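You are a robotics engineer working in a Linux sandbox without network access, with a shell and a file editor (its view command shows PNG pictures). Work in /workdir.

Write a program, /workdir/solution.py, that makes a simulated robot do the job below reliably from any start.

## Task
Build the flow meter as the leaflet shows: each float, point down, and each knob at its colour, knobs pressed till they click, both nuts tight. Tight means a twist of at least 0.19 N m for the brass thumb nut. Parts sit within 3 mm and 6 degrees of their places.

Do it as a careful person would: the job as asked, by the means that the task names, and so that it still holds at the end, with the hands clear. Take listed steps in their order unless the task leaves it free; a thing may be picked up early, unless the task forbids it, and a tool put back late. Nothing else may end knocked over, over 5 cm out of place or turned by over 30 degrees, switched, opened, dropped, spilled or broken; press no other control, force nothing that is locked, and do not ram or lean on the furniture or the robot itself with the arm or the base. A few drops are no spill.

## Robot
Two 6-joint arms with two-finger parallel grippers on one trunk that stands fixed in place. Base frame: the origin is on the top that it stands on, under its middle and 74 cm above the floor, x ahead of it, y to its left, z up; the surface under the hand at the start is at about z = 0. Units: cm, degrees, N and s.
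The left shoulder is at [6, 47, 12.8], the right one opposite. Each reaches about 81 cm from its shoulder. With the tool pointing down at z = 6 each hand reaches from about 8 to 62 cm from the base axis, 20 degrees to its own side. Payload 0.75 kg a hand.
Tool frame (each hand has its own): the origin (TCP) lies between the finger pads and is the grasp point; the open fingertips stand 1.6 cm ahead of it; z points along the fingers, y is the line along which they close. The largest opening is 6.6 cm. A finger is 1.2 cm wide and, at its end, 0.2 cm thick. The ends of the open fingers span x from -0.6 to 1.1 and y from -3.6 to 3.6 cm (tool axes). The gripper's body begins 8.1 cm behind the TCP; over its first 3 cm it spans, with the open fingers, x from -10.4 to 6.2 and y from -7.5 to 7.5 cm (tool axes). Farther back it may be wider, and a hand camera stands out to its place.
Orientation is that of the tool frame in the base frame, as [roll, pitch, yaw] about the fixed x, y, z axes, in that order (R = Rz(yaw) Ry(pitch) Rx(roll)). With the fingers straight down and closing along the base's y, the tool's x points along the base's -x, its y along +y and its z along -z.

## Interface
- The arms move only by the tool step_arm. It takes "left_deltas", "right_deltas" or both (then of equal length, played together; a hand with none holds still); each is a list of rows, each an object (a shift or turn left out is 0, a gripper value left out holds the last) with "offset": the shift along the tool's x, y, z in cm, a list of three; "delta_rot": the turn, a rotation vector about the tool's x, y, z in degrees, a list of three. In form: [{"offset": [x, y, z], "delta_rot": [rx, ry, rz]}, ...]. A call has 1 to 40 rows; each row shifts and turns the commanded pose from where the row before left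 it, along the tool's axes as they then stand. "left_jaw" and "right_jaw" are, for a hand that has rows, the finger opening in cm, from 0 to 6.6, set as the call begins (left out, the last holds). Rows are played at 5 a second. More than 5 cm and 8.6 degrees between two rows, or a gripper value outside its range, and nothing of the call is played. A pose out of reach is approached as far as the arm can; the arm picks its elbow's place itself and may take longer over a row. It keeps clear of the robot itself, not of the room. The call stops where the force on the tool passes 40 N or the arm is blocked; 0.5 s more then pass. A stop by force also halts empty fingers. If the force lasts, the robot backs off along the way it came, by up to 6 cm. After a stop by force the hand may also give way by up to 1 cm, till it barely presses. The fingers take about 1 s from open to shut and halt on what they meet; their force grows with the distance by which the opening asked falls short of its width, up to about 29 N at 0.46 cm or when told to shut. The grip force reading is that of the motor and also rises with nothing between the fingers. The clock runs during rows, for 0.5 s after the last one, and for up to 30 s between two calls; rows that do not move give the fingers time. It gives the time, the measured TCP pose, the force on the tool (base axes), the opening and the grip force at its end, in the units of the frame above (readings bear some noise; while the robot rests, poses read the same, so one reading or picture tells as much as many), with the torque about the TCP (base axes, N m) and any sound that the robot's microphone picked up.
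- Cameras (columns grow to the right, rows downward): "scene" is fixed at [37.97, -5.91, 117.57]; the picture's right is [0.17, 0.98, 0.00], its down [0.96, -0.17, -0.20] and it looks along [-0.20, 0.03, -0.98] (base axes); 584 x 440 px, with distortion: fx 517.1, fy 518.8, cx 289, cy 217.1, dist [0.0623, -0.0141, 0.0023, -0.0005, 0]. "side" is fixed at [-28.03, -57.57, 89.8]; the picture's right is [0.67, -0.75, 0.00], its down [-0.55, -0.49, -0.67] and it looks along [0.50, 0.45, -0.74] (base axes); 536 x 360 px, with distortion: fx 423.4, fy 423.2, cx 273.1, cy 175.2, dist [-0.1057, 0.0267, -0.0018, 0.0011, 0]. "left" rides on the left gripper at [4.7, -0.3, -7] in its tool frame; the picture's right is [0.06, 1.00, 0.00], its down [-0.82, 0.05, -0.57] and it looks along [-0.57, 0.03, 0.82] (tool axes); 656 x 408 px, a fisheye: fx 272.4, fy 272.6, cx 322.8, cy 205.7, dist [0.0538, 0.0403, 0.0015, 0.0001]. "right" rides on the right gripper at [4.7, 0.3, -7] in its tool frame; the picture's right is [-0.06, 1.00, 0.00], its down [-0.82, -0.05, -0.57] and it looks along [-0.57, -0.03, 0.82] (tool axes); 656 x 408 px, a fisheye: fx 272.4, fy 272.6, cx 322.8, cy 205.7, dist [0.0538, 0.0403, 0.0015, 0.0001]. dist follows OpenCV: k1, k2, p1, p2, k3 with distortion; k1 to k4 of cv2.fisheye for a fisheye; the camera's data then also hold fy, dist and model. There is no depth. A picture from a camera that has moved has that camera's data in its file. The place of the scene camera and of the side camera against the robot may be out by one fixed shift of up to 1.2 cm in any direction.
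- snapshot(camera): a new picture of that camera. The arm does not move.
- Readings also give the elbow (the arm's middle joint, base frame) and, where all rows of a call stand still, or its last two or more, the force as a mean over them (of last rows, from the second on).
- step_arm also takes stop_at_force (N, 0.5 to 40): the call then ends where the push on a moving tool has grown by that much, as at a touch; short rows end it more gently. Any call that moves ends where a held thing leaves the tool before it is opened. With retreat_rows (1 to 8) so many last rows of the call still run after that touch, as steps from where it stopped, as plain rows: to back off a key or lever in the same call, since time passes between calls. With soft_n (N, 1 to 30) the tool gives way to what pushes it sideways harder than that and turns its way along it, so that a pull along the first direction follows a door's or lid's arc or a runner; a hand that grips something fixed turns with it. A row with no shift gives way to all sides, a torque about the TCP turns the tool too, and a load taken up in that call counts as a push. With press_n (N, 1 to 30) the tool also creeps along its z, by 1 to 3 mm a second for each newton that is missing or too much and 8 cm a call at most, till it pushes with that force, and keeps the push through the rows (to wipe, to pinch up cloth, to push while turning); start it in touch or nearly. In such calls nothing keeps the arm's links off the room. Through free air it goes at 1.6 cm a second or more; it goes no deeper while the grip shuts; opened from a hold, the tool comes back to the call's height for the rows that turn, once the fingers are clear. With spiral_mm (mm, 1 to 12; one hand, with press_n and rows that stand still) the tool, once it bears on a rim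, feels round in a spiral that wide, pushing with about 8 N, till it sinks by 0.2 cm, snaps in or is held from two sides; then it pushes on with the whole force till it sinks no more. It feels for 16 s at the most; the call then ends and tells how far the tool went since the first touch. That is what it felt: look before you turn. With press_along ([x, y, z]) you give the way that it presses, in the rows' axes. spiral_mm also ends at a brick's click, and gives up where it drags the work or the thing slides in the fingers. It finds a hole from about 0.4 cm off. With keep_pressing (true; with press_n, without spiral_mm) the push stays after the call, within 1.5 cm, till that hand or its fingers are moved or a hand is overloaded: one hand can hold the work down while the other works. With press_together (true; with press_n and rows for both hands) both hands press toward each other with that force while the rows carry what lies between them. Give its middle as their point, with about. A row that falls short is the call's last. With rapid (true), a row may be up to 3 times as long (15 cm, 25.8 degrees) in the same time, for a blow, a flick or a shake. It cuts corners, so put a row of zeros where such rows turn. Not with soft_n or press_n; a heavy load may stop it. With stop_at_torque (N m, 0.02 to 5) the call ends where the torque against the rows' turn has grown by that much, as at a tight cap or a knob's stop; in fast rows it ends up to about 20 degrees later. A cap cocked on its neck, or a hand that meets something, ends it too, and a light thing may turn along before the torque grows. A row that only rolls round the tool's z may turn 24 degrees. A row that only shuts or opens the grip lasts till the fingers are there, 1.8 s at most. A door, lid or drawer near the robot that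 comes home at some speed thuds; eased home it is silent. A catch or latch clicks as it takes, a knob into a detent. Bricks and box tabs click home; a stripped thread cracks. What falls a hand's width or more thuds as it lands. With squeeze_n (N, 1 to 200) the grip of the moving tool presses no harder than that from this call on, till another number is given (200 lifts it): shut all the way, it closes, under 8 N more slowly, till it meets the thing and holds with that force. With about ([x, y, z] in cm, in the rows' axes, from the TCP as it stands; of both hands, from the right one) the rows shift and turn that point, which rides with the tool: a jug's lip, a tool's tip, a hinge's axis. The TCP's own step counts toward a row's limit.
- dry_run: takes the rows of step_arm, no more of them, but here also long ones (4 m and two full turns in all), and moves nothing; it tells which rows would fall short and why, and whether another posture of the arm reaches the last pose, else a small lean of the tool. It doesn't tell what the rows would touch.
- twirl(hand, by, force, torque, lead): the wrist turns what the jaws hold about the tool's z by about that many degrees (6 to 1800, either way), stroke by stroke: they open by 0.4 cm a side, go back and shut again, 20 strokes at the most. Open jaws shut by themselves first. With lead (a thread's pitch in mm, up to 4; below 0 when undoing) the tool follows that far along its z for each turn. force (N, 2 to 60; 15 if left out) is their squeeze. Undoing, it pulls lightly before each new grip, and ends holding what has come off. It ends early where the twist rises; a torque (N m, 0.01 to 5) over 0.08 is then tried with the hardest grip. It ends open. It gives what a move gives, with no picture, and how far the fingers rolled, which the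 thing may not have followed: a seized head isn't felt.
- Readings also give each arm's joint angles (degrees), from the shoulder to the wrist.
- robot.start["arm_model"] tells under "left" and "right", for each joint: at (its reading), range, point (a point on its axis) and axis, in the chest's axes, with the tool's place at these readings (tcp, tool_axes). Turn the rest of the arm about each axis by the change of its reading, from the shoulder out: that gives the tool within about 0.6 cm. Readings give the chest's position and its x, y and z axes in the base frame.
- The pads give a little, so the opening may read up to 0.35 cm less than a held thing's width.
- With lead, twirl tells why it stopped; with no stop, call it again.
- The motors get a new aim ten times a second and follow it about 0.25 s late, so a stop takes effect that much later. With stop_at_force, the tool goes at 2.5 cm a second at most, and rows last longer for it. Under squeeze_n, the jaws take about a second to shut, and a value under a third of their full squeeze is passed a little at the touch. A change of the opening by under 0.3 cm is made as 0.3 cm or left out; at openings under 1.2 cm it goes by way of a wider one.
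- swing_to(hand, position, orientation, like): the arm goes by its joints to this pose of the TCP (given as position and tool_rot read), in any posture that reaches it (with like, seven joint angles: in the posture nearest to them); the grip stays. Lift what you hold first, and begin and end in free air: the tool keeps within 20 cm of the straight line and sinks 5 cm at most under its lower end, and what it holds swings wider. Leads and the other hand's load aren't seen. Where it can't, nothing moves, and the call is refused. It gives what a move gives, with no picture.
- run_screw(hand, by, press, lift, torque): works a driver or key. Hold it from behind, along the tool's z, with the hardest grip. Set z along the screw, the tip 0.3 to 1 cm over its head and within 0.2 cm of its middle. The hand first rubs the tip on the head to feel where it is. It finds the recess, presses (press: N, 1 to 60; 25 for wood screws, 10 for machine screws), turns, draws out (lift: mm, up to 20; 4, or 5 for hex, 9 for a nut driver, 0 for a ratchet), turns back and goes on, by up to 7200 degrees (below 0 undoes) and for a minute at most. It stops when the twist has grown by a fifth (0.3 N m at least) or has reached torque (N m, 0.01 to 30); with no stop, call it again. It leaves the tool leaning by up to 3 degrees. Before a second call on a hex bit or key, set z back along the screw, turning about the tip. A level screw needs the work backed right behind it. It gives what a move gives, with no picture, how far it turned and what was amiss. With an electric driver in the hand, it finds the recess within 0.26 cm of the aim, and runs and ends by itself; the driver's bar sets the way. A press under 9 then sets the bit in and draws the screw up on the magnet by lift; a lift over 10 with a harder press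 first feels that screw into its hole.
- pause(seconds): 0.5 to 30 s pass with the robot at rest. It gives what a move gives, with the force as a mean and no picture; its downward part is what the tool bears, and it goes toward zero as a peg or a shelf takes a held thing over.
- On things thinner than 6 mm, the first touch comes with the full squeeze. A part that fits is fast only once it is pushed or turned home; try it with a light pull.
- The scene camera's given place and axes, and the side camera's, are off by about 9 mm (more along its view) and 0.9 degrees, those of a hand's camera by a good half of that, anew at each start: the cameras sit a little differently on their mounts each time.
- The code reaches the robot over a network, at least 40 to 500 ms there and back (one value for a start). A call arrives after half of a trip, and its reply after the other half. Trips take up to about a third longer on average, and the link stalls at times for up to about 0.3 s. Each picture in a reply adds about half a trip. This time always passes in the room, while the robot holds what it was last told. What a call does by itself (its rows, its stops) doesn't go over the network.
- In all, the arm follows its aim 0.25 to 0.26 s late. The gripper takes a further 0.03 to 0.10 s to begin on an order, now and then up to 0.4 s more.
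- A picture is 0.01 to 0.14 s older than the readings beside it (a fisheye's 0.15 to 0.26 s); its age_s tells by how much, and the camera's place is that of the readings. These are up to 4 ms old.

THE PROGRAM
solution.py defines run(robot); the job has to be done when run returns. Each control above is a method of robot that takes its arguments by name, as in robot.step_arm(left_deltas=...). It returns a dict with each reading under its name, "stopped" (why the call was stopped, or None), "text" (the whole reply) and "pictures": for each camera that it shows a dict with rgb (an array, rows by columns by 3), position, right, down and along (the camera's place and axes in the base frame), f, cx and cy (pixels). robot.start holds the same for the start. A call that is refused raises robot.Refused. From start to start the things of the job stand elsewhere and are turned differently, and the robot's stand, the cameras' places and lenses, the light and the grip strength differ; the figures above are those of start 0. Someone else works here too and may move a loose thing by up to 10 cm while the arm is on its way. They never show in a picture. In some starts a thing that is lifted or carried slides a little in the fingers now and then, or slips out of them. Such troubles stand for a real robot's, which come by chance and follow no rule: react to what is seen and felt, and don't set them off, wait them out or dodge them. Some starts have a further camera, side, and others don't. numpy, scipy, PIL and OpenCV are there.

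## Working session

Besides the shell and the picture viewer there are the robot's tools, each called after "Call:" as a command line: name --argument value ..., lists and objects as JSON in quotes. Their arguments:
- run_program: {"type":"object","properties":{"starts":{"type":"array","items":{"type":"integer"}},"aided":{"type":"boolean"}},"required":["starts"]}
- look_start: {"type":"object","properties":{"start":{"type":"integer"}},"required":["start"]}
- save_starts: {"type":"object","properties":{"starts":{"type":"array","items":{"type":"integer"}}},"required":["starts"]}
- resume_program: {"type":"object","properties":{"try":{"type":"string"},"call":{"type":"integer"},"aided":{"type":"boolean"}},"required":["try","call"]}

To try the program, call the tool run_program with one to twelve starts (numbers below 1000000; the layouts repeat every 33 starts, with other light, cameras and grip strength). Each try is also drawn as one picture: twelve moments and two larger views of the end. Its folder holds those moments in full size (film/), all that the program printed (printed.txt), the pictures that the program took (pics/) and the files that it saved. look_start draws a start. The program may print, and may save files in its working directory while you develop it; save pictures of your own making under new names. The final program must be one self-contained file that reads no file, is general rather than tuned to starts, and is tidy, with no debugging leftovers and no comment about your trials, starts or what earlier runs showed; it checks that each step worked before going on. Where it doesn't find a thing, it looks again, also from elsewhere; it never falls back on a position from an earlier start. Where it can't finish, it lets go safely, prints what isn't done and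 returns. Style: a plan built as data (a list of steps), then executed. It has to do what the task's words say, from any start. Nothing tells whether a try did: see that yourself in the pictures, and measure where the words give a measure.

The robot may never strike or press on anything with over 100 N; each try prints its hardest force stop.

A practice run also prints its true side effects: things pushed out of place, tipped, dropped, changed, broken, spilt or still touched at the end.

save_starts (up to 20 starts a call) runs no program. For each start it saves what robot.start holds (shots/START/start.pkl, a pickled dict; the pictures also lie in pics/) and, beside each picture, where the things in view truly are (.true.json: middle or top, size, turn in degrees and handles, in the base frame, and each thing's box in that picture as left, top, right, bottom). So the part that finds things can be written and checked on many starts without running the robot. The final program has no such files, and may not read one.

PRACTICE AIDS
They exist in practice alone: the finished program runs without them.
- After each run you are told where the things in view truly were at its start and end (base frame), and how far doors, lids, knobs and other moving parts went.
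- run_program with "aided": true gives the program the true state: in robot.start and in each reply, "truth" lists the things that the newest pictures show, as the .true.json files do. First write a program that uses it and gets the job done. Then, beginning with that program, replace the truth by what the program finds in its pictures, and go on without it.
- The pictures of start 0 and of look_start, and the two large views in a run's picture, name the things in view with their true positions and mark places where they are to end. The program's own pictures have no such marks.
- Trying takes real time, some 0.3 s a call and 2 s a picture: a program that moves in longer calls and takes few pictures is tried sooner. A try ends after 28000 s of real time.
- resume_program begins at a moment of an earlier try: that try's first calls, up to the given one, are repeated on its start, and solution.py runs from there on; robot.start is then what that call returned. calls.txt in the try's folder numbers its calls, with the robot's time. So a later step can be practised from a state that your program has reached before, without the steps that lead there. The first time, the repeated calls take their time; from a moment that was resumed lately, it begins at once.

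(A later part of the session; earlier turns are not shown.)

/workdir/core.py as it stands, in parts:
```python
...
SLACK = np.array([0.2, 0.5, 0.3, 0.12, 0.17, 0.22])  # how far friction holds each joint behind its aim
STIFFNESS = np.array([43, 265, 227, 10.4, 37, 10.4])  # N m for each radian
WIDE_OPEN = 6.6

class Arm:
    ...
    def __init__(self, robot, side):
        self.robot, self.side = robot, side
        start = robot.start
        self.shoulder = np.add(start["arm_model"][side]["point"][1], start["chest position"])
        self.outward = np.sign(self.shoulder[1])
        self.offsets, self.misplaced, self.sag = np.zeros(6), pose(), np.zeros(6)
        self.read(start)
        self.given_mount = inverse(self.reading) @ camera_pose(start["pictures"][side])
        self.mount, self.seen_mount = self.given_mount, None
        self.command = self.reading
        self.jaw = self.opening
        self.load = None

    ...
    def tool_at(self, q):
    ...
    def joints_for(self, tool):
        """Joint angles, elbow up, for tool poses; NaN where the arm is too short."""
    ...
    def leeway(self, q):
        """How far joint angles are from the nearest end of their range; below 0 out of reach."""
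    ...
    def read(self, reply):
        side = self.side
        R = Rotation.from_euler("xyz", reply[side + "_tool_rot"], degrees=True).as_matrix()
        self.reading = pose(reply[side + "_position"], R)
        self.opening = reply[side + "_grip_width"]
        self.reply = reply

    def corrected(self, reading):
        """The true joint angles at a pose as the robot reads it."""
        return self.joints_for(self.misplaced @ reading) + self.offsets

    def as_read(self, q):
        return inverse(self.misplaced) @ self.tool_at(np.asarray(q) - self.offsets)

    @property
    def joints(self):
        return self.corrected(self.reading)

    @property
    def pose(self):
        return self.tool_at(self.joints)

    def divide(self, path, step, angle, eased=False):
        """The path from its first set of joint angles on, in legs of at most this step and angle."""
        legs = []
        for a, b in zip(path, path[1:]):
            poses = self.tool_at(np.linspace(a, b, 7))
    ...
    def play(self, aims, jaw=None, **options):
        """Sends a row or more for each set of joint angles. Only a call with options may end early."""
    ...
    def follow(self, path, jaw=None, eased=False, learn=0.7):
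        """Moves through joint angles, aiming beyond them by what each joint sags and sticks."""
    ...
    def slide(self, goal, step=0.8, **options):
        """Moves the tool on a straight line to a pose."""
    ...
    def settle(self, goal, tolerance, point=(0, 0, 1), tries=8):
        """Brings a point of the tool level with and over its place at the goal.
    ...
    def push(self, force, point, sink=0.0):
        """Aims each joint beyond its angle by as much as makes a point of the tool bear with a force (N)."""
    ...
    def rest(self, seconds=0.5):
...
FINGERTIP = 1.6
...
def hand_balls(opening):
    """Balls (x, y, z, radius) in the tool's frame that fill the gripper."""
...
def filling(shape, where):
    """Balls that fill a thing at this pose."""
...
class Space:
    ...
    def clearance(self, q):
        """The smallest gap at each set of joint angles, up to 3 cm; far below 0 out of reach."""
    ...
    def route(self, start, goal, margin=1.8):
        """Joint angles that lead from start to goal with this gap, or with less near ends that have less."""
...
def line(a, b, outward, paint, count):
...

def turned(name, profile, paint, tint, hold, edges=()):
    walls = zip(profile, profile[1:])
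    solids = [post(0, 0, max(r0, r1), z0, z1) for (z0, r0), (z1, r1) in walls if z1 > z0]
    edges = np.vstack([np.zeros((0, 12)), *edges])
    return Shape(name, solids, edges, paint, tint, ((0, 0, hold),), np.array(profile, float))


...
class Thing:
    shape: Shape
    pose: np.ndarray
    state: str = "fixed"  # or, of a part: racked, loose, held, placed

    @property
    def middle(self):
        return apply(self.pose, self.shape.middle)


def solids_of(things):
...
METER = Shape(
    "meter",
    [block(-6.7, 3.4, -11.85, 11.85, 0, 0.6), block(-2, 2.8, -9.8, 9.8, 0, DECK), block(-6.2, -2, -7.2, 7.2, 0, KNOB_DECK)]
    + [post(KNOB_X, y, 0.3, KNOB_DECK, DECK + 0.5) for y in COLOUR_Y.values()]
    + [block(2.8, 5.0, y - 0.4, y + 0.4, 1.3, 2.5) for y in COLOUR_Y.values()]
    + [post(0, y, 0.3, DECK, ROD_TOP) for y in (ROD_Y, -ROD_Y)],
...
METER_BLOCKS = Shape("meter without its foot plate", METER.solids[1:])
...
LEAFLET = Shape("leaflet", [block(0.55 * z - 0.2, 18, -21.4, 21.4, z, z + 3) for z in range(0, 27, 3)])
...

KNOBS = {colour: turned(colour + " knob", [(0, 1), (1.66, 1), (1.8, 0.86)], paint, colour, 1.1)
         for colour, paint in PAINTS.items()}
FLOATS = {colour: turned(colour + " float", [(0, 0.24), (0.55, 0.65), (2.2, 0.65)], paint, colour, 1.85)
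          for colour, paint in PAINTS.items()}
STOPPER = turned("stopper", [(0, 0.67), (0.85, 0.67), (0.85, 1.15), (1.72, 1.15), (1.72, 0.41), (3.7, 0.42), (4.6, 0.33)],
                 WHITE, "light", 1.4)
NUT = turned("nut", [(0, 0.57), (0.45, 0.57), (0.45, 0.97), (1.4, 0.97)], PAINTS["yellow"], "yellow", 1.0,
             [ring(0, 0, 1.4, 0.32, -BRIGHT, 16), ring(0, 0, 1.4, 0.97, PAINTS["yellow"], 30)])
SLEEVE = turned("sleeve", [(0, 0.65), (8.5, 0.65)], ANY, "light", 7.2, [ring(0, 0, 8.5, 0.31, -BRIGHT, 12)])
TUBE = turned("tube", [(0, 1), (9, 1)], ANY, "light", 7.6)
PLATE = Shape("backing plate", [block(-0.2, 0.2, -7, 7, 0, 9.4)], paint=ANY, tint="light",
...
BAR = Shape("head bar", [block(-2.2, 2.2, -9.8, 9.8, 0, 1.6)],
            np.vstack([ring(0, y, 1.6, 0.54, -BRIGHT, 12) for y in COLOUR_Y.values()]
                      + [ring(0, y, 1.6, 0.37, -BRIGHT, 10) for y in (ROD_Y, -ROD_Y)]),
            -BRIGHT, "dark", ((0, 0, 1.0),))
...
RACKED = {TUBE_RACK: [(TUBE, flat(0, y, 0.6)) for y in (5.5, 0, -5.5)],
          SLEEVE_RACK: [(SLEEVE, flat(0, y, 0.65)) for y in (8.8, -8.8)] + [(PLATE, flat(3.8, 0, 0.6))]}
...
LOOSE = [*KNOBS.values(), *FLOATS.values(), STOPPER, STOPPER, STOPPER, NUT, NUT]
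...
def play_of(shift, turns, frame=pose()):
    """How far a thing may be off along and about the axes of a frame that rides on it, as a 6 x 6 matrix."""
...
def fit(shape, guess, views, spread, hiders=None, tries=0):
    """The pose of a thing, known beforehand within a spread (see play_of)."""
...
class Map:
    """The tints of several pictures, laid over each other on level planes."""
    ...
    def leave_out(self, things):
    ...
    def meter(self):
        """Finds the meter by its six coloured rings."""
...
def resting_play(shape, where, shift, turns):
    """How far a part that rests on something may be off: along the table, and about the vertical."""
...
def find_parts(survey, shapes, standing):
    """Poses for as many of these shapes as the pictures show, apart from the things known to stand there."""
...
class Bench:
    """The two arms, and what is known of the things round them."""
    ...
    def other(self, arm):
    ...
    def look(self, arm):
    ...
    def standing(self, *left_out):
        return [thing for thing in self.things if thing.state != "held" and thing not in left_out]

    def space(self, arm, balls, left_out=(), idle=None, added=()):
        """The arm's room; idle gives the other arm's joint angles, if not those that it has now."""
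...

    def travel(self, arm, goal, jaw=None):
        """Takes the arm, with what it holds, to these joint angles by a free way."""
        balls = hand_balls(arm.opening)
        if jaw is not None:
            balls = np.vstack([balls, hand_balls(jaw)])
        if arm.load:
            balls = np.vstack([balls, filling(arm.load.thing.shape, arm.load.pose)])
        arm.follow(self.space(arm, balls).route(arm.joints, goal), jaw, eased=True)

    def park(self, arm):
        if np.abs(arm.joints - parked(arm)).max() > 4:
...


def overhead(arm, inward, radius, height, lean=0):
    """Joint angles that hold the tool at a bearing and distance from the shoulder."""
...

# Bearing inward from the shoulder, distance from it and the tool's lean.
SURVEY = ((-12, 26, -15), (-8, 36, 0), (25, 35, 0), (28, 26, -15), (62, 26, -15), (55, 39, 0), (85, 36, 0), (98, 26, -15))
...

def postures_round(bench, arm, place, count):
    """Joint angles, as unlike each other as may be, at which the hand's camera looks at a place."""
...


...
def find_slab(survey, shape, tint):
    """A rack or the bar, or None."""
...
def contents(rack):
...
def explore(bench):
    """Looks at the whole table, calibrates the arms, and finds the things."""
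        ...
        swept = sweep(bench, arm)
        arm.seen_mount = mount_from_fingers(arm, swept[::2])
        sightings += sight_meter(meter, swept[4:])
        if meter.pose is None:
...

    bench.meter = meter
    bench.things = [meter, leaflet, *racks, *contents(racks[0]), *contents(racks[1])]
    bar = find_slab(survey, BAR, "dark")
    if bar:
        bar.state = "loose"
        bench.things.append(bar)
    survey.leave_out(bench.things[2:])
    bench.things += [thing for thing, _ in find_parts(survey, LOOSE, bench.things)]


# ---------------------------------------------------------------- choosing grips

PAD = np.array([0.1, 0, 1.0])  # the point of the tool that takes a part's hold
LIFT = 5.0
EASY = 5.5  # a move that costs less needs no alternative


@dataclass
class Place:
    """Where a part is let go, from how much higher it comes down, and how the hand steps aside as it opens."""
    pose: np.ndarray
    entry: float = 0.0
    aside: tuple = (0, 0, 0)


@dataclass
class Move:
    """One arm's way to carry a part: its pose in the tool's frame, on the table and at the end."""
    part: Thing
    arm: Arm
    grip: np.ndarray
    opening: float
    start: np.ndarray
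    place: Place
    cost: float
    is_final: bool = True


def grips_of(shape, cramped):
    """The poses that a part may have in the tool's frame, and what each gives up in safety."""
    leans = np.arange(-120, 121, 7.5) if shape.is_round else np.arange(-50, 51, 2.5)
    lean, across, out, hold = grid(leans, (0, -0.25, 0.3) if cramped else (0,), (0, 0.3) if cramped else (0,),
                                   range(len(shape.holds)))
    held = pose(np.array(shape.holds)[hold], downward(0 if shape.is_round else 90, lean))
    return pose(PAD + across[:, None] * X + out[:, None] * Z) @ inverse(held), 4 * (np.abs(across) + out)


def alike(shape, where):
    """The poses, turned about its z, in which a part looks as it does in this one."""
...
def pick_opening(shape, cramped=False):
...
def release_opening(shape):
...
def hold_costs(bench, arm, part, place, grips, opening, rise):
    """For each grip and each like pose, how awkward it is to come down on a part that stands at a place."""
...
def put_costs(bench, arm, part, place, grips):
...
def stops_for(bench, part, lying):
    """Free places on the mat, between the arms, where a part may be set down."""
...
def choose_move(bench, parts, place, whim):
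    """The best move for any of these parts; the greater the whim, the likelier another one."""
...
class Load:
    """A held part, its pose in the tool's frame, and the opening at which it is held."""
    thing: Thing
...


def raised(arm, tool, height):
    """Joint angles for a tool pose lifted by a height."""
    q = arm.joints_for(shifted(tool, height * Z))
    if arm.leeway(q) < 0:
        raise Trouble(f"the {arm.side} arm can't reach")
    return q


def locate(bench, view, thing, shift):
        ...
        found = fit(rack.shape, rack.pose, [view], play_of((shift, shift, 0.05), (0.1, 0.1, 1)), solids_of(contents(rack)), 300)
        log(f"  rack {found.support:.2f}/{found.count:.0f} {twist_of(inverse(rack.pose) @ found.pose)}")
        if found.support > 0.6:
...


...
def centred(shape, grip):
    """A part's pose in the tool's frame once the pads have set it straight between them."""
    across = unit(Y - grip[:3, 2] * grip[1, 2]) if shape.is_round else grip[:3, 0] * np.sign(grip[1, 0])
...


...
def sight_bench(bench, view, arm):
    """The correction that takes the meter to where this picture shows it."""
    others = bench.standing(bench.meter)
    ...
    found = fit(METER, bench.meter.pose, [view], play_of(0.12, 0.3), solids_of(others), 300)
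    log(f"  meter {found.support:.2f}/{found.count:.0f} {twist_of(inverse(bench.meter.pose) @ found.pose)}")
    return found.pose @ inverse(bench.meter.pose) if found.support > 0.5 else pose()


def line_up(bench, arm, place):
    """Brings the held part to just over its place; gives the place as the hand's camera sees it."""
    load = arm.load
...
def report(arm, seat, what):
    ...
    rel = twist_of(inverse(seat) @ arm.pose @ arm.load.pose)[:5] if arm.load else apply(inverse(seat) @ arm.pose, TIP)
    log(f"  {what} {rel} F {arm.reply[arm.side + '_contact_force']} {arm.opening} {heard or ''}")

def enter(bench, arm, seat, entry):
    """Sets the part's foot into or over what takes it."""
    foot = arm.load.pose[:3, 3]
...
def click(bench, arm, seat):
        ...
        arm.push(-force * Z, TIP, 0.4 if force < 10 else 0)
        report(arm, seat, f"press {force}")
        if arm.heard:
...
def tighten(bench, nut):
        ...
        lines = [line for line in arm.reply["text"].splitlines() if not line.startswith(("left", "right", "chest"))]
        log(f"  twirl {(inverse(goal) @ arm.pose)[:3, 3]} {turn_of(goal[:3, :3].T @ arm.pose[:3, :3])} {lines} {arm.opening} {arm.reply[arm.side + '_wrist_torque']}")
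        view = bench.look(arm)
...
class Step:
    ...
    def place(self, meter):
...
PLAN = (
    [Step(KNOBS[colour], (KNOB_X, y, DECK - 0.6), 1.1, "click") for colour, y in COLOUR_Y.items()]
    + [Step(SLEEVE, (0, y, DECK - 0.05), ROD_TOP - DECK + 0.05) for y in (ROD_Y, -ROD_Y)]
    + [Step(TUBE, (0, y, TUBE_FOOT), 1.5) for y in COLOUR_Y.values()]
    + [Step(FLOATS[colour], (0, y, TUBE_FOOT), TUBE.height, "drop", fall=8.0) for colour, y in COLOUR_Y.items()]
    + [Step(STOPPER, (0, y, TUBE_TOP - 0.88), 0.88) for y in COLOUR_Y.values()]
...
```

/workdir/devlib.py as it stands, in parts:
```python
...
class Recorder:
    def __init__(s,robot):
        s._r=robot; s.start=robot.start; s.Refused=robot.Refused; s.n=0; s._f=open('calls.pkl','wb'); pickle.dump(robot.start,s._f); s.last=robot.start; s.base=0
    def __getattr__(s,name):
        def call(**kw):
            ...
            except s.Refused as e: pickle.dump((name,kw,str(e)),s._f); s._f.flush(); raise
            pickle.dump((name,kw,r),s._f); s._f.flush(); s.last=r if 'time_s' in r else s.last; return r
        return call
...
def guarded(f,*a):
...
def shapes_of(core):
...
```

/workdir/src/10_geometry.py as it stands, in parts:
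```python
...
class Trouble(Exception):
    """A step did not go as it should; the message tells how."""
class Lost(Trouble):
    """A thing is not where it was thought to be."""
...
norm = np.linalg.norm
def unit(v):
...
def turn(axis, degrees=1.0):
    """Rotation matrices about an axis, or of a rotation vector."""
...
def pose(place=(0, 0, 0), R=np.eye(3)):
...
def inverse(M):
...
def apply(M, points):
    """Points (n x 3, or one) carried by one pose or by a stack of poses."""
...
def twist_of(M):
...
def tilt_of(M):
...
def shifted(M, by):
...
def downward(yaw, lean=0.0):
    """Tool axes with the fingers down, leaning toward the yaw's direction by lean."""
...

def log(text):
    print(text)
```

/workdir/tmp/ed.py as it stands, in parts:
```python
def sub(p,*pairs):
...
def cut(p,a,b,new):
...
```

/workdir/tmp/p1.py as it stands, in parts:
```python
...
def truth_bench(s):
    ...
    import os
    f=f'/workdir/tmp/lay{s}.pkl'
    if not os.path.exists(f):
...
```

```bash
cd /workdir && cat > src/80_skills.py <<'E'


# ---------------------------------------------------------------- seeing parts from the hand

@dataclass
class Load:
    """A held part, its pose in the tool's frame, and the opening at which it is held."""
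    part: Thing
    pose: np.ndarray
    width: float


def rack_of(bench, part):
    return next(rack for rack in bench.things if any(shape is part.shape for shape, _ in RACKED.get(rack.shape, ())))


def locate(bench, view, part, shift):
    """A resting part's pose as one picture shows it. One that stands in a rack is located by the rack."""
    hiders = solids_of(bench.standing(part))
    if part.state == "racked":
        rack = rack_of(bench, part)
        found = fit(rack.shape, rack.pose, [view], play_of((shift, shift, 0.05), (0.1, 0.1, 1)), solids_of(bench.standing(rack)), 300)
        log(f"  rack {found.support:.2f}/{found.count:.0f} {twist_of(inverse(rack.pose) @ found.pose)}")
        if found.support > 0.55:
            guess = found.pose @ inverse(rack.pose) @ part.pose
            found = fit(part.shape, guess, [view], play_of((0.05, 0.05, 0.03), 1), hiders)
            log(f"  {part.shape.name} {found.support:.2f}/{found.count:.0f} {twist_of(inverse(part.pose) @ found.pose)}")
            return found.pose if found.count else guess
    found = fit(part.shape, part.pose, [view], resting_play(part.shape, part.pose, shift, 3), hiders, 300)
    log(f"  {part.shape.name} {found.support:.2f}/{found.count:.0f} {twist_of(inverse(part.pose) @ found.pose)}", part, found.pose)
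    if found.support < 0.45:
        raise Lost(f"the {part.shape.name} is not where it was")
    return found.pose


def centred(shape, grip):
    """A part's pose in the tool's frame once the pads have set it straight between them."""
    across = unit(Y - grip[:3, 2] * grip[1, 2]) if shape.is_round else grip[:3, 0] * np.sign(grip[1, 0])
    straight = pose(PAD, turn(np.cross(across, Y), np.degrees(1))) @ pose(-PAD) @ grip
    return shifted(straight, -straight[1, 3] * Y)


def sight_load(bench, view, arm):
    """Corrects the held part's pose in the tool's frame; it may have slid or swung between the pads."""
    load, hiders = arm.load, solids_of(bench.standing())
    feel_load(arm)
    near, far = (fit(load.part.shape, view.tool @ load.pose, [view],
                     play_of((shift, 0.02, shift), (0.3, swing, 0.3), inverse(load.pose) @ pose(PAD)), hiders, tries)
                 for shift, swing, tries in ((0.1, 1.5, 300), (0.35, 7, 2000)))
    for found in (near, far):
        log(f"  load {found.support:.2f}/{found.count:.0f} {twist_of(pose(-PAD) @ inverse(view.tool) @ found.pose @ inverse(load.pose) @ pose(PAD))} w {arm.opening}", load.part, found.pose)
    found = far if far.support > near.support + 0.12 else near
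    if found.support > 0.45:
        load.pose = inverse(view.tool) @ found.pose


def feel_load(arm):
    if arm.opening < 0.3 * arm.load.width:
        raise Lost(f"the {arm.load.part.shape.name} has slipped out of the fingers")


def sight_meter_again(bench, view, arm):
    """The correction that takes the meter to where this picture shows it."""
    others = [*bench.standing(bench.meter), Thing(arm.load.part.shape, view.tool @ arm.load.pose)]
    found = fit(METER, bench.meter.pose, [view], play_of(0.12, 0.3), solids_of(others), 300)
    log(f"  meter {found.support:.2f}/{found.count:.0f} {twist_of(inverse(bench.meter.pose) @ found.pose)}")
    return found.pose @ inverse(bench.meter.pose) if found.support > 0.5 else pose()


# ---------------------------------------------------------------- picking and placing

TIP = np.array([0.2, 0, FINGERTIP])


def raised(arm, tool, height):
    """Joint angles for a tool pose lifted by a height."""
    q = arm.joints_for(shifted(tool, height * Z))
    if arm.leeway(q) < 0:
        raise Trouble(f"the {arm.side} arm can't reach")
    return q


def rise(bench, arm, least=1.0):
    """Lifts the hand straight up till it, and what it holds, is clear."""
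    heights = np.arange(least, 16, 0.5)
    q = arm.joints_for(pose(heights[:, None] * Z) @ arm.pose)
    gaps = np.where(arm.leeway(q) > 0, bench.space(arm, bench.balls(arm)).clearance(q), -9)
    if gaps.max() > -9:
        arm.slide(shifted(arm.pose, heights[np.argmax(gaps > min(gaps.max() - 0.01, 0.9))] * Z), learn=0)


def pick(bench, move):
    part, arm = move.part, move.arm
    bench.park(bench.other(arm))
    part.pose = move.start
    bench.travel(arm, raised(arm, part.pose @ inverse(move.grip), LIFT), move.opening)
    part.pose = locate(bench, bench.look(arm), part, 0.3)
    goal = part.pose @ inverse(move.grip)
    arm.slide(shifted(goal, 1.5 * Z))
    arm.settle(shifted(goal, 1.5 * Z), 0.2)
    arm.slide(goal, step=0.4)
    arm.settle(goal, 0.12)
    part.pose = locate(bench, bench.look(arm), part, 0.15)
    arm.grip(0)
    log(f"  grip off {twist_of(inverse(move.grip) @ inverse(arm.pose) @ part.pose)} width {arm.opening} force {arm.reply[arm.side + '_gripper_force']}")
    if arm.opening < 0.12:
        raise Lost(f"the grip missed the {part.shape.name}")
    part.state, arm.load = "held", Load(part, centred(part.shape, inverse(arm.pose) @ part.pose), arm.opening)
    arm.slide(shifted(arm.pose, LIFT * Z))


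def height_over(arm, goal):
    """How far the held part is above a pose."""
    return (arm.pose @ arm.load.pose)[2, 3] - goal[2, 3]


def over(arm, goal, height):
    """The tool's pose that holds the part at a height above a pose."""
    return shifted(goal, height * Z) @ inverse(arm.load.pose)


def suited(bench, arm, place):
    """The place, turned as suits the present grip best."""
    part = arm.load.part
    costs = put_costs(bench, arm, part, place, arm.load.pose[None])[0]
    if not np.isfinite(costs).any():
        raise Trouble(f"the {part.shape.name} is held awkwardly")
    return replace(place, pose=alike(part.shape, place.pose)[costs.argmin()])


def line_up(bench, arm, place):
    """Brings the held part to just over its place; gives the place as the hand's camera sees it."""
    bench.travel(arm, raised(arm, over(arm, place.pose, 0), place.entry + 2.5))
    for height in (1.0, 0.3):
        view, grip = bench.look(arm), arm.load.pose
        sight_load(bench, view, arm)
        if norm(twist_of(inverse(grip) @ arm.load.pose) / [0.3, 0.3, 0.3, 4, 4, 4]) > 1:
            return line_up(bench, arm, suited(bench, arm, place))
        goal = (sight_meter_again(bench, view, arm) if place.entry else pose()) @ place.pose
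        arm.slide(over(arm, goal, place.entry + height), step=0.4)
    return goal


def enter(bench, arm, goal, entry):
    """Sets the part's foot into or over what takes it."""
    depth = min(entry, 0.75)
    for attempt in range(6):
        arm.settle(over(arm, goal, entry + 0.25), 0.06, arm.load.pose[:3, 3])
        report(arm, goal, "settled")
        arm.slide(over(arm, goal, entry - depth), step=0.3, learn=0)
        if height_over(arm, goal) > entry - 0.55 * depth:
            arm.push(-2.5 * Z, arm.load.pose[:3, 3], 0.15)
        report(arm, goal, "plunged")
        if height_over(arm, goal) > entry - 0.55 * depth and attempt % 3 == 2:
            arm.play([arm.corrected(arm.command)], press_n=8, spiral_mm=3)
            report(arm, goal, "spiral")
        if height_over(arm, goal) < entry - 0.55 * depth:
            return
        arm.slide(over(arm, goal, entry + 0.8), learn=0)
        sight_load(bench, bench.look(arm), arm)
    raise Trouble(f"the {arm.load.part.shape.name} does not go in")


def press_home(arm, goal, forces):
    """Takes the part the rest of the way down, and pushes it with these forces (N) in turn."""
    foot = arm.load.pose[:3, 3]
    if height_over(arm, goal) > 0.5:
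        arm.slide(over(arm, goal, 0.1), learn=0)
    for force in forces:
        arm.push(-force * Z, foot, 0.2)
        report(arm, goal, f"push {force}")
    arm.push(-1 * Z, foot)
    if height_over(arm, goal) > 0.45:
        raise Trouble(f"the {arm.load.part.shape.name} does not go all the way down")


def let_go(arm, where, state, aside=(0, 0, 0)):
    part = arm.load.part
    feel_load(arm)
    step = arm.joints_for(shifted(arm.pose, aside)) - arm.joints
    arm.play([arm.corrected(arm.command) + step + SLACK * np.clip(step / 0.1, -1, 1)], release_opening(part.shape))
    part.pose, part.state, arm.load = where, state, None


def set_down(bench, arm, place):
    """Stands or lays the held part on the mat."""
    goal = line_up(bench, arm, place)
    arm.settle(over(arm, goal, 0.25), 0.15)
    arm.slide(over(arm, goal, -0.05), step=0.2, learn=0)
    arm.push(-1.5 * Z, arm.load.pose[:3, 3], max(height_over(arm, goal), 0))
    report(arm, goal, "down")
    let_go(arm, goal, "loose")
    rise(bench, arm)


def insert(bench, arm, step, place):
    goal = line_up(bench, arm, place)
    enter(bench, arm, goal, place.entry)
    if step.finish in ("press", "click"):
        press_home(arm, goal, (5, 12, 16) if step.finish == "press" else (5,))
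    report(arm, goal, "release")
    let_go(arm, goal @ inverse(place.pose) @ bench.meter.pose @ pose(step.seat), "placed", place.aside)
    rise(bench, arm)


def report(arm, seat, what):
    heard = [line for line in arm.reply["text"].splitlines() if line.startswith(("heard", "the ", "stopped"))]
    rel = twist_of(inverse(seat) @ arm.pose @ arm.load.pose)[:5] if arm.load else apply(inverse(seat) @ arm.pose, TIP)
    log(f"  {what} {rel} F {arm.reply[arm.side + '_contact_force']} {arm.opening} {heard or ''}")


# ---------------------------------------------------------------- pressing knobs and tightening nuts

def hand_over(bench, part, height, opening, leans):
    """The arm, and its joint angles, that best put the fingertips at a height on a placed part's axis."""
    grips = pose(FINGERTIP * Z) @ inverse(pose(height * Z, downward(0, leans)))
    costs = np.array([hold_costs(bench, arm, part, Place(part.pose), grips, opening, 2.5) for arm in bench.arms])
    if not np.isfinite(costs).any():
        raise Trouble(f"no hand can get at the {part.shape.name}")
    k, g, s = np.unravel_index(costs.argmin(), costs.shape)
    bench.park(bench.other(bench.arms[k]))
    return bench.arms[k], alike(part.shape, part.pose)[s] @ inverse(grips[g])


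def click(bench, knob):
    """Presses a knob with the shut fingertips till it is heard to click."""
    arm, tool = hand_over(bench, knob, knob.shape.height + 0.6, 0, np.arange(-45, 46, 7.5))
    tool = shifted(tool, apply(tool, FINGERTIP * Z) - apply(tool, TIP))
    bench.travel(arm, raised(arm, tool, 1.2), 0)
    arm.settle(tool, 0.15, TIP)
    arm.sounds.clear()
    for force in (6, 16, 22, 26, 30, 34, 38, 42):
        arm.push(-force * Z, TIP, 0.5 if force < 10 else 0)
        report(arm, knob.pose, f"press {force}")
        if arm.sounds:
            break
    rise(bench, arm)
    if not arm.sounds:
        raise Trouble(f"the {knob.shape.name} does not click")


ROLL = np.eye(6)[5]
STROKE = 140  # to either side of the wrist's middle
FREE_TWIST, TIGHT_TWIST = 0.17, 0.32  # N m as read, which includes the wrist's friction of about 0.08


def tighten(bench, nut):
    """Runs a nut down its rod in strokes of the wrist, and goes on in small steps once it bears."""
    arm, tool = hand_over(bench, nut, 0.65, pick_opening(NUT), [0])
    tool = arm.tool_at(arm.joints_for(tool) * (1 - ROLL) - STROKE * ROLL)
    bench.travel(arm, raised(arm, tool, 2.5), pick_opening(NUT))
    tool[:2, 3] = sight_nut(bench, arm, nut)[:2]
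    arm.slide(tool, step=0.4)
    twists, bearing_grips = [0.0], 0
    for _ in range(16):
        arm.settle(tool, 0.08)
        arm.grip(0)
        small_steps = 0
        while arm.joints[5] < STROKE - 4 and small_steps < 12 and sum(np.array(twists) > TIGHT_TWIST) < 3:
            bearing = max(twists[-4:]) > FREE_TWIST
            small_steps += bearing
            arm.play([arm.corrected(arm.command) + min(5 if bearing else 35, STROKE - arm.joints[5]) * ROLL])
            twists.append(arm.reply[arm.side + "_wrist_torque"][2])
        arm.grip(pick_opening(NUT))
        log(f"  stroke {arm.joints[5]:.0f} {twists[-12:]} {arm.sounds}")
        bearing_grips += small_steps > 6
        if sum(np.array(twists) > TIGHT_TWIST) >= 3 or bearing_grips == 4:
            break
        arm.follow([arm.joints_for(tool)])
    rise(bench, arm, 2.0)
    if sight_nut(bench, arm, nut)[2] > nut.pose[2, 3] + 0.3 or max(twists) < 0.28:
        raise Trouble("a nut does not come tight")


def sight_nut(bench, arm, nut):
    guess = shifted(nut.pose, 0.3 * Z)
    found = fit(NUT, guess, [bench.look(arm)], play_of((0.12, 0.12, 0.35), 0.5), solids_of(bench.standing(nut)), 600)
    log(f"  nut {found.support:.2f}/{found.count:.0f} {found.pose[:3, 3] - nut.pose[:3, 3]}", nut, found.pose)
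    if found.support < 0.4:
        nut.state = "loose"
        raise Lost("a nut is not on its rod")
    return found.pose[:3, 3]
E
cat > src/95_run.py <<'E'


# ---------------------------------------------------------------- carrying out the plan

ATTEMPTS = 8


def fetch(bench, shape, place, whim):
    """Takes a part into a hand that can bring it to its place; gives that move."""
    for _ in range(4):
        parts = [part for part in bench.things if part.shape is shape and part.state in ("loose", "racked")]
        if not parts:
            raise Lost(f"no {shape.name} is to be seen")
        move = choose_move(bench, parts, place, whim)
        log(f"{shape.name} {move.arm.side} cost {move.cost:.1f} final {move.is_final} lean {180 - tilt_of(move.start @ inverse(move.grip)):.0f} {180 - tilt_of(move.place.pose @ inverse(move.grip)):.0f} at {move.part.middle} opening {move.opening:.1f}")
        pick(bench, move)
        if move.is_final:
            return move
        set_down(bench, move.arm, move.place)
    raise Trouble(f"no good grip on the {shape.name} is found")


def check_seat(bench, arm, part):
    view = bench.look(arm)
    hiders = solids_of([thing for thing in bench.standing(part) if thing.shape is not TUBE])
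    found = fit(part.shape, part.pose, [view], play_of((0.1, 0.1, 0.3), 1.5), hiders, 400)
    log(f"  seat {found.support:.2f}/{found.count:.0f} {twist_of(inverse(part.pose) @ found.pose)}", part, found.pose)


def clear_hands(bench):
    """Frees both hands after a mishap; what one still holds is put down on the mat."""
    for arm in bench.arms:
        arm.rest()
        if arm.load and arm.opening < 0.3 * arm.load.width:
            arm.load.part.state, arm.load = "missing", None
        if not arm.load and 0.12 < arm.opening and arm.jaw == 0:
            arm.grip(arm.opening + 1)
        rise(bench, arm)
        if arm.load:
            part = arm.load.part
            for stop in stops_for(bench, part, False) + stops_for(bench, part, True):
                if np.isfinite(put_costs(bench, arm, part, stop, arm.load.pose[None])).any():
                    set_down(bench, arm, suited(bench, arm, stop))
                    break


def carry_out(bench, step):
    part, mishap = None, None
    for attempt in range(ATTEMPTS):
        try:
            if mishap:
                clear_hands(bench)
                if isinstance(mishap, Lost):
                    look_again(bench, attempt)
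            if part is None or part.state != "placed":
                move = fetch(bench, step.shape, step.place(bench.meter), 2 * attempt)
                part = move.part
                insert(bench, move.arm, step, move.place)
                check_seat(bench, move.arm, part)
            if step.finish == "click":
                click(bench, part)
            if step.finish == "tighten":
                tighten(bench, part)
            return
        except (Trouble, bench.robot.Refused) as trouble:
            print(f"{step.shape.name}: {trouble}")
            log(f"TROUBLE {step.shape.name}: {trouble}")
            mishap = trouble
    raise Trouble(mishap)


def run(robot):
    bench, left = Bench(robot), list(PLAN)
    try:
        explore(bench)
        while left:
            carry_out(bench, left[0])
            left.pop(0)
    except (Trouble, robot.Refused) as trouble:
        print(f"Stopped, because {trouble}. Not done: {', '.join(step.shape.name for step in left)}.")
    for arm in bench.arms:
        bench.park(arm)
E
python3 - <<'E'
import sys; sys.path.insert(0,'/workdir/tmp')
from ed import *
cut('10_geometry.py','def log(',None,'def log(text, *more):\n    print(text)\n')
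sub('20_arm.py','''        self.read(start)
''','''        self.sounds = []
        self.read(start)
''','''        self.reply = reply
''','''        self.reply = reply
        self.sounds += [line for line in reply["text"].splitlines() if line.startswith("heard")]
''','''    @property
    def heard(self):
        return "heard:" in self.reply["text"]

''','')
cut('60_bench.py','    def travel(','    def park(','''    def balls(self, arm):
        """Balls in the tool's frame that fill the hand and what it holds."""
        held = [filling(arm.load.part.shape, arm.load.pose)] if arm.load else []
        return np.vstack([hand_balls(arm.opening), *held])

    def travel(self, arm, goal, jaw=None):
        """Takes the arm, with what it holds, to these joint angles by a free way."""
        balls = self.balls(arm) if jaw is None else np.vstack([self.balls(arm), hand_balls(jaw)])
        arm.follow(self.space(arm, balls).route(arm.joints, goal), jaw, eased=True)

''')
sub('60_bench.py','thing.state != "held" and','thing.state not in ("held", "missing") and')
sub('35_shapes.py','racked, loose, held, placed','racked, loose, held, placed, missing',
'def turned(name, profile, paint, tint, hold, edges=()):','def turned(name, profile, paint, tint, holds, edges=()):',
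'((0, 0, hold),)','tuple((0, 0, z) for z in holds)')
sub('40_models.py','colour, 1.1)','colour, [1.1])','colour, 1.85)','colour, [1.85])','"light", 1.4)','"light", [1.4, 3.3])','"yellow", 1.0,','"yellow", [1.0],','"light", 7.2,','"light", [7.2],','"light", 7.6)','"light", [7.6])')
sub('70_grips.py','''                                   range(len(shape.holds)))''','''                                   range(1 if shape.is_round and not cramped else len(shape.holds)))''',
'''4 * (np.abs(across) + out)''','''4 * (np.abs(across) + out) + 2 * hold * shape.is_round''')
cut('65_survey.py','# Bearing inward','def postures_round','''# Bearing inward from the shoulder, distance from it, the tool's lean and the wrist's roll.
SURVEY = ((75, 27, 0, 150), (10, 27, 0, 150), (-12, 26, -15, 0), (-8, 36, 0, 0), (25, 35, 0, 0), (28, 26, -15, 0),
          (62, 26, -15, 0), (55, 39, 0, 0), (85, 36, 0, 0), (98, 26, -15, 0))


def sweep(bench, arm, unlike=0.0):
    """Pictures of the arm's side of the table, from the usual postures or from ones that much unlike them."""
    views = []
    for inward, radius, lean, roll in SURVEY + unlike * bench.chance.uniform(-1, 1, (len(SURVEY), 4)) * [8, 2, 5, 15]:
        bench.travel(arm, overhead(arm, inward, radius, 23, lean) + roll * arm.outward * ROLL, WIDE_OPEN)
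        views.append(bench.look(arm))
    return views


''')
sub('65_survey.py','swept[::2]','swept[2::2]','swept[4:]','swept[6:]')
sub('20_arm.py','WIDE_OPEN = 6.6','ROLL = np.eye(6)[5]\nWIDE_OPEN = 6.6')
sub('80_skills.py','ROLL = np.eye(6)[5]\n','')
cut('65_survey.py','    bench.meter = meter',None,'''    bench.meter = meter
    missing = [Thing(shape, pose(), "missing") for shape in (BAR, *LOOSE)]
    bench.things = [meter, leaflet, *racks, *contents(racks[0]), *contents(racks[1]), *missing]
    take_stock(bench, survey)


def look_again(bench, attempt):
    """Looks at the whole table anew, for things that have been moved or have fallen."""
    views = []
    for arm in bench.arms:
        bench.park(bench.other(arm))
        views += sweep(bench, arm, unlike=attempt > 1)
    survey = Map(views)
    survey.leave_out([Thing(METER_BLOCKS, bench.meter.pose), *(thing for thing in bench.things if thing.shape is LEAFLET)])
    for rack in (thing for thing in bench.things if thing.shape in RACKED):
        found = find_slab(survey, rack.shape, "light")
        if found and norm(twist_of(inverse(rack.pose) @ found.pose) / [0.5, 0.5, 0.5, 3, 3, 3]) > 1:
            for part in bench.things:
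                if part.state == "racked" and rack_of(bench, part) is rack:
                    part.pose = found.pose @ inverse(rack.pose) @ part.pose
            rack.pose = found.pose
    take_stock(bench, survey)


def take_stock(bench, survey):
    """Finds all parts that are neither in a rack nor in the meter."""
    sought = [part for part in bench.things if part.state in ("loose", "missing")]
    for part in sought:
        part.state = "missing"
    survey.leave_out([*bench.fixed[2:], *(thing for thing in bench.standing(bench.meter))])
    for bar in (part for part in sought if part.shape is BAR):
        found = find_slab(survey, BAR, "dark")
        if found:
            bar.pose, bar.state = found.pose, "loose"
            survey.leave_out([bar])
    for found, _ in find_parts(survey, [part.shape for part in sought if part.shape is not BAR], bench.standing()):
        part = next(part for part in sought if part.shape is found.shape and part.state == "missing")
        part.pose, part.state = found.pose, "loose"
    for part in sought:
        log(f"stock {part.shape.name} {part.state} {part.middle} tilt {tilt_of(part.pose):.0f}", part, part.pose)
''')
sub('65_survey.py','*(thing for thing in bench.standing(bench.meter))','*bench.standing(bench.meter)')
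E
cat > build.py <<'E'
import glob,sys,re
src=''.join(open(f).read() for f in sorted(glob.glob('/workdir/src/*.py')))
open('/workdir/core.py','w').write(src)
if 'dev' in sys.argv: open('/workdir/solution.py','w').write(src+'\n\n'+open('/workdir/tmp/tail.py').read())
if 'final' in sys.argv:
    src=re.sub(r'\n\ndef log\(.*\n.*\n','',src)
    src=re.sub(r'\n\ndef report\(.*\n(    .*\n)+','',src)
    src=re.sub(r' *for .*:\n *log\(.*\n(?! {8,})','',src)
    src=re.sub(r'(?m)^ *(log|report)\(.*\n','',src)
    compile(src,'solution.py','exec'); open('/workdir/solution.py','w').write(src)
E
cat > tmp/tail.py <<'E'
import sys, time; sys.path.insert(0,'/workdir')
import devlib
np.set_printoptions(precision=2,suppress=True,linewidth=200)
_run,_carry_out=run,carry_out
def run(robot):
    devlib.dev_run(globals(),robot)
E
cat >> devlib.py <<'E'

def dev_run(G,robot):
    """runs the program of globals G with a recorder, a log file with the truth beside estimates, and saved states"""
    import types,os,re,glob
    rec=Recorder(robot); f=open('log.txt','w'); B=[]; t0=time.time(); ns=types.SimpleNamespace(**G)
    def log(text,part=None,where=None):
        if part is not None and B and B[0].meter is not None:
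            m=B[0].meter.pose[:3,3]; off=m-np.array([round((m[0]-2)/5)*5+2,round(m[1]/5)*5,0]); c=G['apply'](where,part.shape.middle)-off*[1,1,0]
            w=part.shape.name.split(); T=[t for t in rec.truth or [] if all(x in t['name'] for x in w) and 'holder' not in t['name']]
            if T:
                t=min(T,key=lambda t:np.linalg.norm(c-t['centre'])); text+=' | err %s tilt %.0f/%s'%(np.round(c-t['centre'],2),G['tilt_of'](where),t.get('tilt'))
        f.write('%4d %5.0f %s\n'%(rec.n+rec.base,rec.last['time_s'],text)); f.flush()
    G['log']=log
    names={v.name:v for v in shapes_of(ns)}; ids={id(v):k for k,v in names.items()}
    class P(pickle.Pickler):
        def persistent_id(s,o): return ids.get(id(o))
        def reducer_override(s,o):
            if isinstance(o,type) and G.get(o.__name__) is o: return (_cls,(o.__name__,))
            return NotImplemented
    class U(pickle.Unpickler):
        def persistent_load(s,k): return names[k]
    _G.update(G)
    def carry_out(bench,step):
        k=[i for i,s in enumerate(G['PLAN']) if s is step][0]
        with open('state_%.1f.pkl'%rec.last['time_s'],'wb') as g: P(g).dump((bench,k,rec.n+rec.base))
        log('STEP %d real %.0f'%(k,time.time()-t0)); G['_carry_out'](bench,step)
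    G['carry_out']=carry_out
    init=G['Bench'].__init__
    def init2(s,r): init(s,r); B.append(s)
    G['Bench'].__init__=init2
    def go():
        if robot.start['time_s']<1: return G['_run'](rec)
        k=re.search(r'start(\d+)',os.getcwd()).group(1); best=None
        for p in sorted(glob.glob('/workdir/runs/*_start%s/state_*.pkl'%k)):
            if abs(float(p.split('state_')[1][:-4])-robot.start['time_s'])<4:
                try: b,e,n=U(open(p,'rb')).load()
                except Exception: continue
                d=max(np.abs(np.array(robot.start[a.side+'_position'])-a.reading[:3,3]).max() for a in b.arms)
                if best is None or d<=best[0]: best=(d,p,b,e,n)
        d,p,b,e,rec.base=best; print('resumed',round(d,2),p[-30:]); b.robot=rec; B.append(b)
        for a in b.arms: a.robot=rec; a.read(robot.start)
        if 'dev_main' in G: return G['dev_main'](b,e)
        for step in G['PLAN'][e:G.get('LAST',99)]: carry_out(b,step)
        for a in b.arms: b.park(a)
    guarded(go); log('END real %.0f'%(time.time()-t0))
_G={}
def _cls(name): return _G[name]
def load_state(path):
    import core; _G.update(vars(core)); names={v.name:v for v in shapes_of(core)}
    class U(pickle.Unpickler):
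        def persistent_load(s,k): return names[k]
    return U(open(path,'rb')).load()
E
python3 - <<'E'
s=open('/workdir/devlib.py').read()
s=s.replace("s.last=robot.start; s.base=0","s.last=robot.start; s.base=0; s.truth=robot.start.get('truth')").replace("s._f.flush(); s.last=r if 'time_s' in r else s.last; return r","s._f.flush(); s.last=r if 'time_s' in r else s.last; s.truth=r.get('truth'); return r")
open('/workdir/devlib.py','w').write(s)
E
python3 build.py final && python3 -m pyflakes solution.py; python3 build.py dev; cd tmp; python3 p1.py 28 3; df -h /workdir | tail -1; du -sh ../runs
```

```text
28 [32  0]  st:R16,52/13 6s
3 [32  0]  st:R8,8/17>L46,60/14 6s
/dev/vda        252G  3.2G   78G   4% /
996M	../runs
python3.13: No module named pyflakes
```

Call:
run_program --starts '[1,5,8]' --aided true

```text
start 1: the program ran to its end; ended at 1281 s after 630 calls; force stops 0; side effects: none; picture: runs/021_start1/film.png
truly, at the start (base frame, cm): flow tube middle [40.1, 39.2, 5.1], turned -93.0 degrees; red float middle [34.0, 34.0, 2.6], turned -93.0 degrees; outlet stopper middle [43.3, -12.6, 2.3], turned 5.0 degrees; flow tube middle [39.8, 33.7, 5.1], turned -93.0 degrees; yellow float middle [32.9, 22.6, 1.1], turned 107.0 degrees; outlet stopper middle [19.1, -33.0, 2.3], turned -70.0 degrees; flow tube middle [39.6, 28.2, 5.1], turned -93.0 degrees; blue float middle [31.4, 38.2, 1.1], turned -73.0 degrees; outlet stopper middle [16.4, -12.3, 2.3], turned -49.0 degrees; spacer sleeve middle [33.0, -12.3, 4.9], turned -84.0 degrees; spacer sleeve middle [34.7, -29.8, 4.9], turned -84.0 degrees; backing plate middle [37.7, -20.7, 5.3], turned -84.0 degrees; head bar middle [23.3, -10.6, 0.8], turned -86.0 degrees; red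 valve knob middle [12.6, 12.5, 0.9], turned -51.0 degrees; yellow valve knob middle [24.4, 49.7, 0.9], turned 32.0 degrees; blue valve knob middle [21.2, 32.3, 0.9], turned -152.0 degrees
truly, at the end (base frame, cm): flow tube middle [40.1, 39.2, 5.1], turned -93.0 degrees; red float middle [34.0, 34.0, 2.6], turned -93.0 degrees; outlet stopper middle [43.3, -12.6, 2.3], turned 5.0 degrees; flow tube middle [39.8, 33.7, 5.1], turned -93.0 degrees; yellow float middle [32.9, 22.6, 1.1], turned 107.0 degrees; outlet stopper middle [19.1, -33.0, 2.3], turned -70.0 degrees; flow tube middle [39.6, 28.2, 5.1], turned -93.0 degrees; blue float middle [31.4, 38.2, 1.1], turned -73.0 degrees; outlet stopper middle [16.4, -12.3, 2.3], turned -49.0 degrees; spacer sleeve middle [32.0, 18.6, 7.7], turned -64.0 degrees; spacer sleeve middle [32.0, 1.4, 7.7], turned 103.0 degrees; backing plate middle [37.6, -20.7, 5.3], turned -85.0 degrees; head bar middle [23.3, -10.6, 0.8], turned -86.0 degrees; red valve knob middle [27.8, 14.6, 3.8], turned -66.0 degrees; yellow valve knob middle [27.8, 10.0, 3.8], turned -15.0 degrees; blue valve knob middle [27.8, 5.4, 3.8], turned -118.0 degrees
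sleeve: the sleeve does not go all the way down
sleeve: the right arm stopped: stopped in row 10 (right hand): the arm was blocked; the commanded pose is now the measured one
sleeve: no sleeve is to be seen
sleeve: no sleeve is to be seen
sleeve: no sleeve is to be seen
sleeve: no sleeve is to be seen
sleeve: no sleeve is to be seen
sleeve: no sleeve is to be seen
Stopped, because no sleeve is to be seen. Not done: sleeve, tube, tube, tube, red float, yellow float, blue float, stopper, stopper, stopper, backing plate, head bar, nut, nut.

start 5: the program ran to its end; ended at 1864 s after 1151 calls; force stops 0; side effects: none; picture: runs/021_start5/film.png
truly, at the start (base frame, cm): flow tube middle [35.8, 36.5, 5.1], turned -90.0 degrees; red float middle [40.4, 32.6, 1.1], turned -27.0 degrees; outlet stopper middle [38.6, -41.3, 2.3], turned 121.0 degrees; flow tube middle [35.8, 31.0, 5.1], turned -90.0 degrees; yellow float middle [30.0, 25.5, 2.6], turned -90.0 degrees; outlet stopper middle [31.6, -35.8, 2.3], turned 59.0 degrees; flow tube middle [35.8, 25.5, 5.1], turned -90.0 degrees; blue float middle [35.0, 42.3, 1.1], turned -169.0 degrees; outlet stopper middle [42.3, 1.1, 2.3], turned -18.0 degrees; spacer sleeve middle [33.2, -11.7, 4.9], turned -102.0 degrees; spacer sleeve middle [29.6, -28.9, 4.9], turned -102.0 degrees; backing plate middle [35.1, -21.1, 5.3], turned -102.0 degrees; head bar middle [14.7, 1.0, 0.8], turned -47.0 degrees; red valve knob middle [24.5, 22.8, 0.9], turned 50.0 degrees; yellow valve knob middle [19.9, 36.4, 0.9], turned -49.0 degrees; blue valve knob middle [14.0, 25.3, 0.9], turned 58.0 degrees
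truly, at the end (base frame, cm): flow tube middle [32.0, 5.0, 6.5], turned -135.0 degrees; red float middle [32.0, 9.6, 3.1], turned -53.0 degrees; outlet stopper middle [32.0, 0.4, 12.4], turned -148.0 degrees; flow tube middle [32.0, 9.6, 6.5], turned -120.0 degrees; yellow float middle [32.0, 5.1, 3.1], turned -90.0 degrees; outlet stopper middle [32.0, 5.0, 12.4], turned 90.0 degrees; flow tube middle [32.0, 0.4, 6.5], turned -121.0 degrees; blue float middle [31.9, 0.4, 3.1], turned 129.0 degrees; outlet stopper middle [32.0, 9.7, 12.4], turned -31.0 degrees; spacer sleeve middle [32.0, 13.6, 7.7], turned -124.0 degrees; spacer sleeve middle [32.0, -3.6, 7.7], turned -76.0 degrees; backing plate middle [33.8, 5.1, 7.1], turned -90.0 degrees; head bar middle [32.0, 5.0, 12.7], turned -90.0 degrees; red valve knob middle [27.8, 9.6, 3.8], turned 36.0 degrees; yellow valve knob middle [27.8, 5.0, 3.8], turned -108.0 degrees; blue valve knob middle [27.8, 0.4, 3.8], turned 60.0 degrees
backing plate: the right arm finds no free way
nut: the right arm stopped: out of reach
nut: a nut does not come tight

start 8: the program ran to its end; ended at 1929 s after 1024 calls; force stops 0; side effects: none; picture: runs/021_start8/film.png
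truly, at the start (base frame, cm): flow tube middle [24.9, 30.5, 5.1], turned -86.0 degrees; red float middle [19.5, 24.6, 2.6], turned -86.0 degrees; outlet stopper middle [7.2, -12.9, 2.3], turned 20.0 degrees; flow tube middle [25.3, 25.1, 5.1], turned -86.0 degrees; yellow float middle [15.9, 11.6, 1.7], turned -171.0 degrees; outlet stopper middle [30.7, -9.9, 2.3], turned 56.0 degrees; flow tube middle [25.7, 19.6, 5.1], turned -86.0 degrees; blue float middle [16.3, 32.2, 1.1], turned 43.0 degrees; outlet stopper middle [22.3, -42.8, 2.3], turned -174.0 degrees; spacer sleeve middle [25.2, -17.4, 4.9], turned -82.0 degrees; spacer sleeve middle [27.6, -34.8, 4.9], turned -82.0 degrees; backing plate middle [30.1, -25.6, 5.3], turned -82.0 degrees; head bar middle [6.6, -28.5, 0.8], turned 103.0 degrees; red valve knob middle [4.8, 15.3, 0.9], turned -156.0 degrees; yellow valve knob middle [0.1, 25.7, 0.9], turned -151.0 degrees; blue valve knob middle [10.0, 28.1, 0.9], turned -164.0 degrees
truly, at the end (base frame, cm): flow tube middle [22.0, 4.6, 6.5], turned -120.0 degrees; red float middle [21.9, 4.6, 3.1], turned -76.0 degrees; outlet stopper middle [22.0, 4.6, 12.4], turned 6.0 degrees; flow tube middle [22.0, -4.6, 6.5], turned -107.0 degrees; yellow float middle [22.1, 0.0, 3.1], turned -157.0 degrees; outlet stopper middle [22.0, -4.6, 12.4], turned 71.0 degrees; flow tube middle [22.0, 0.0, 6.5], turned -106.0 degrees; blue float middle [21.9, -4.6, 3.1], turned 8.0 degrees; outlet stopper middle [22.0, 0.0, 12.4], turned -114.0 degrees; spacer sleeve middle [22.0, 8.6, 7.7], turned -59.0 degrees; spacer sleeve middle [22.0, -8.6, 7.7], turned -50.0 degrees; backing plate middle [23.8, 0.0, 7.1], turned -90.0 degrees; head bar middle [22.0, 0.0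, 12.7], turned -90.0 degrees; red valve knob middle [17.8, 4.6, 3.8], turned -155.0 degrees; yellow valve knob middle [17.8, 0.0, 3.8], turned -135.0 degrees; blue valve knob middle [17.8, -4.6, 3.8], turned -163.0 degrees
yellow float: the yellow float is not where it was
backing plate: the right arm finds no free way
```

```bash
cd /workdir; ls runs | tail -4; for d in $(ls -d runs/* | tail -3); do grep -E "STEP|END|TROUBLE" $d/log.txt | awk '{printf "%s ", $0}' | sed 's/  */ /g; s/STEP/S/g; s/real/r/g'; echo; done
```

```text
020_start0
021_start1
021_start5
021_start8
 106 242 S 0 r 168 141 304 S 1 r 210 175 359 S 2 r 250 208 408 S 3 r 284 242 460 S 4 r 328 275 515 TROUBLE sleeve: the sleeve does not go all the way down 280 526 TROUBLE sleeve: the right arm stopped: stopped in row 10 (right hand): the arm was blocked; the commanded pose is now the measured one 284 530 TROUBLE sleeve: no sleeve is to be seen 353 670 TROUBLE sleeve: no sleeve is to be seen 423 823 TROUBLE sleeve: no sleeve is to be seen 492 973 TROUBLE sleeve: no sleeve is to be seen 561 1121 TROUBLE sleeve: no sleeve is to be seen 629 1266 TROUBLE sleeve: no sleeve is to be seen 630 1281 END r 834 
 106 244 S 0 r 170 139 301 S 1 r 210 181 361 S 2 r 257 216 409 S 3 r 295 251 460 S 4 r 335 282 510 S 5 r 371 314 561 S 6 r 410 343 603 S 7 r 445 390 668 S 8 r 505 419 708 S 9 r 533 446 746 S 10 r 565 471 782 S 11 r 591 503 825 S 12 r 623 533 872 S 13 r 659 564 921 S 14 r 695 565 921 TROUBLE backing plate: the right arm finds no free way 600 973 S 15 r 735 633 1030 S 16 r 777 686 1096 TROUBLE nut: the right arm stopped: out of reach 852 1416 S 17 r 1080 1045 1725 TROUBLE nut: a nut does not come tight 1151 1864 END r 1856 
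 107 254 S 0 r 175 145 323 S 1 r 223 178 386 S 2 r 266 219 469 S 3 r 320 252 523 S 4 r 358 285 577 S 5 r 399 316 630 S 6 r 439 347 678 S 7 r 483 385 733 S 8 r 530 411 773 S 9 r 561 420 788 TROUBLE yellow float: the yellow float is not where it was 519 980 S 10 r 697 549 1027 S 11 r 732 583 1088 S 12 r 773 614 1140 S 13 r 813 641 1179 S 14 r 842 642 1179 TROUBLE backing plate: the right arm finds no free way 668 1220 S 15 r 873 721 1307 S 16 r 946 867 1611 S 17 r 1198 1024 1929 END r 1581 
```

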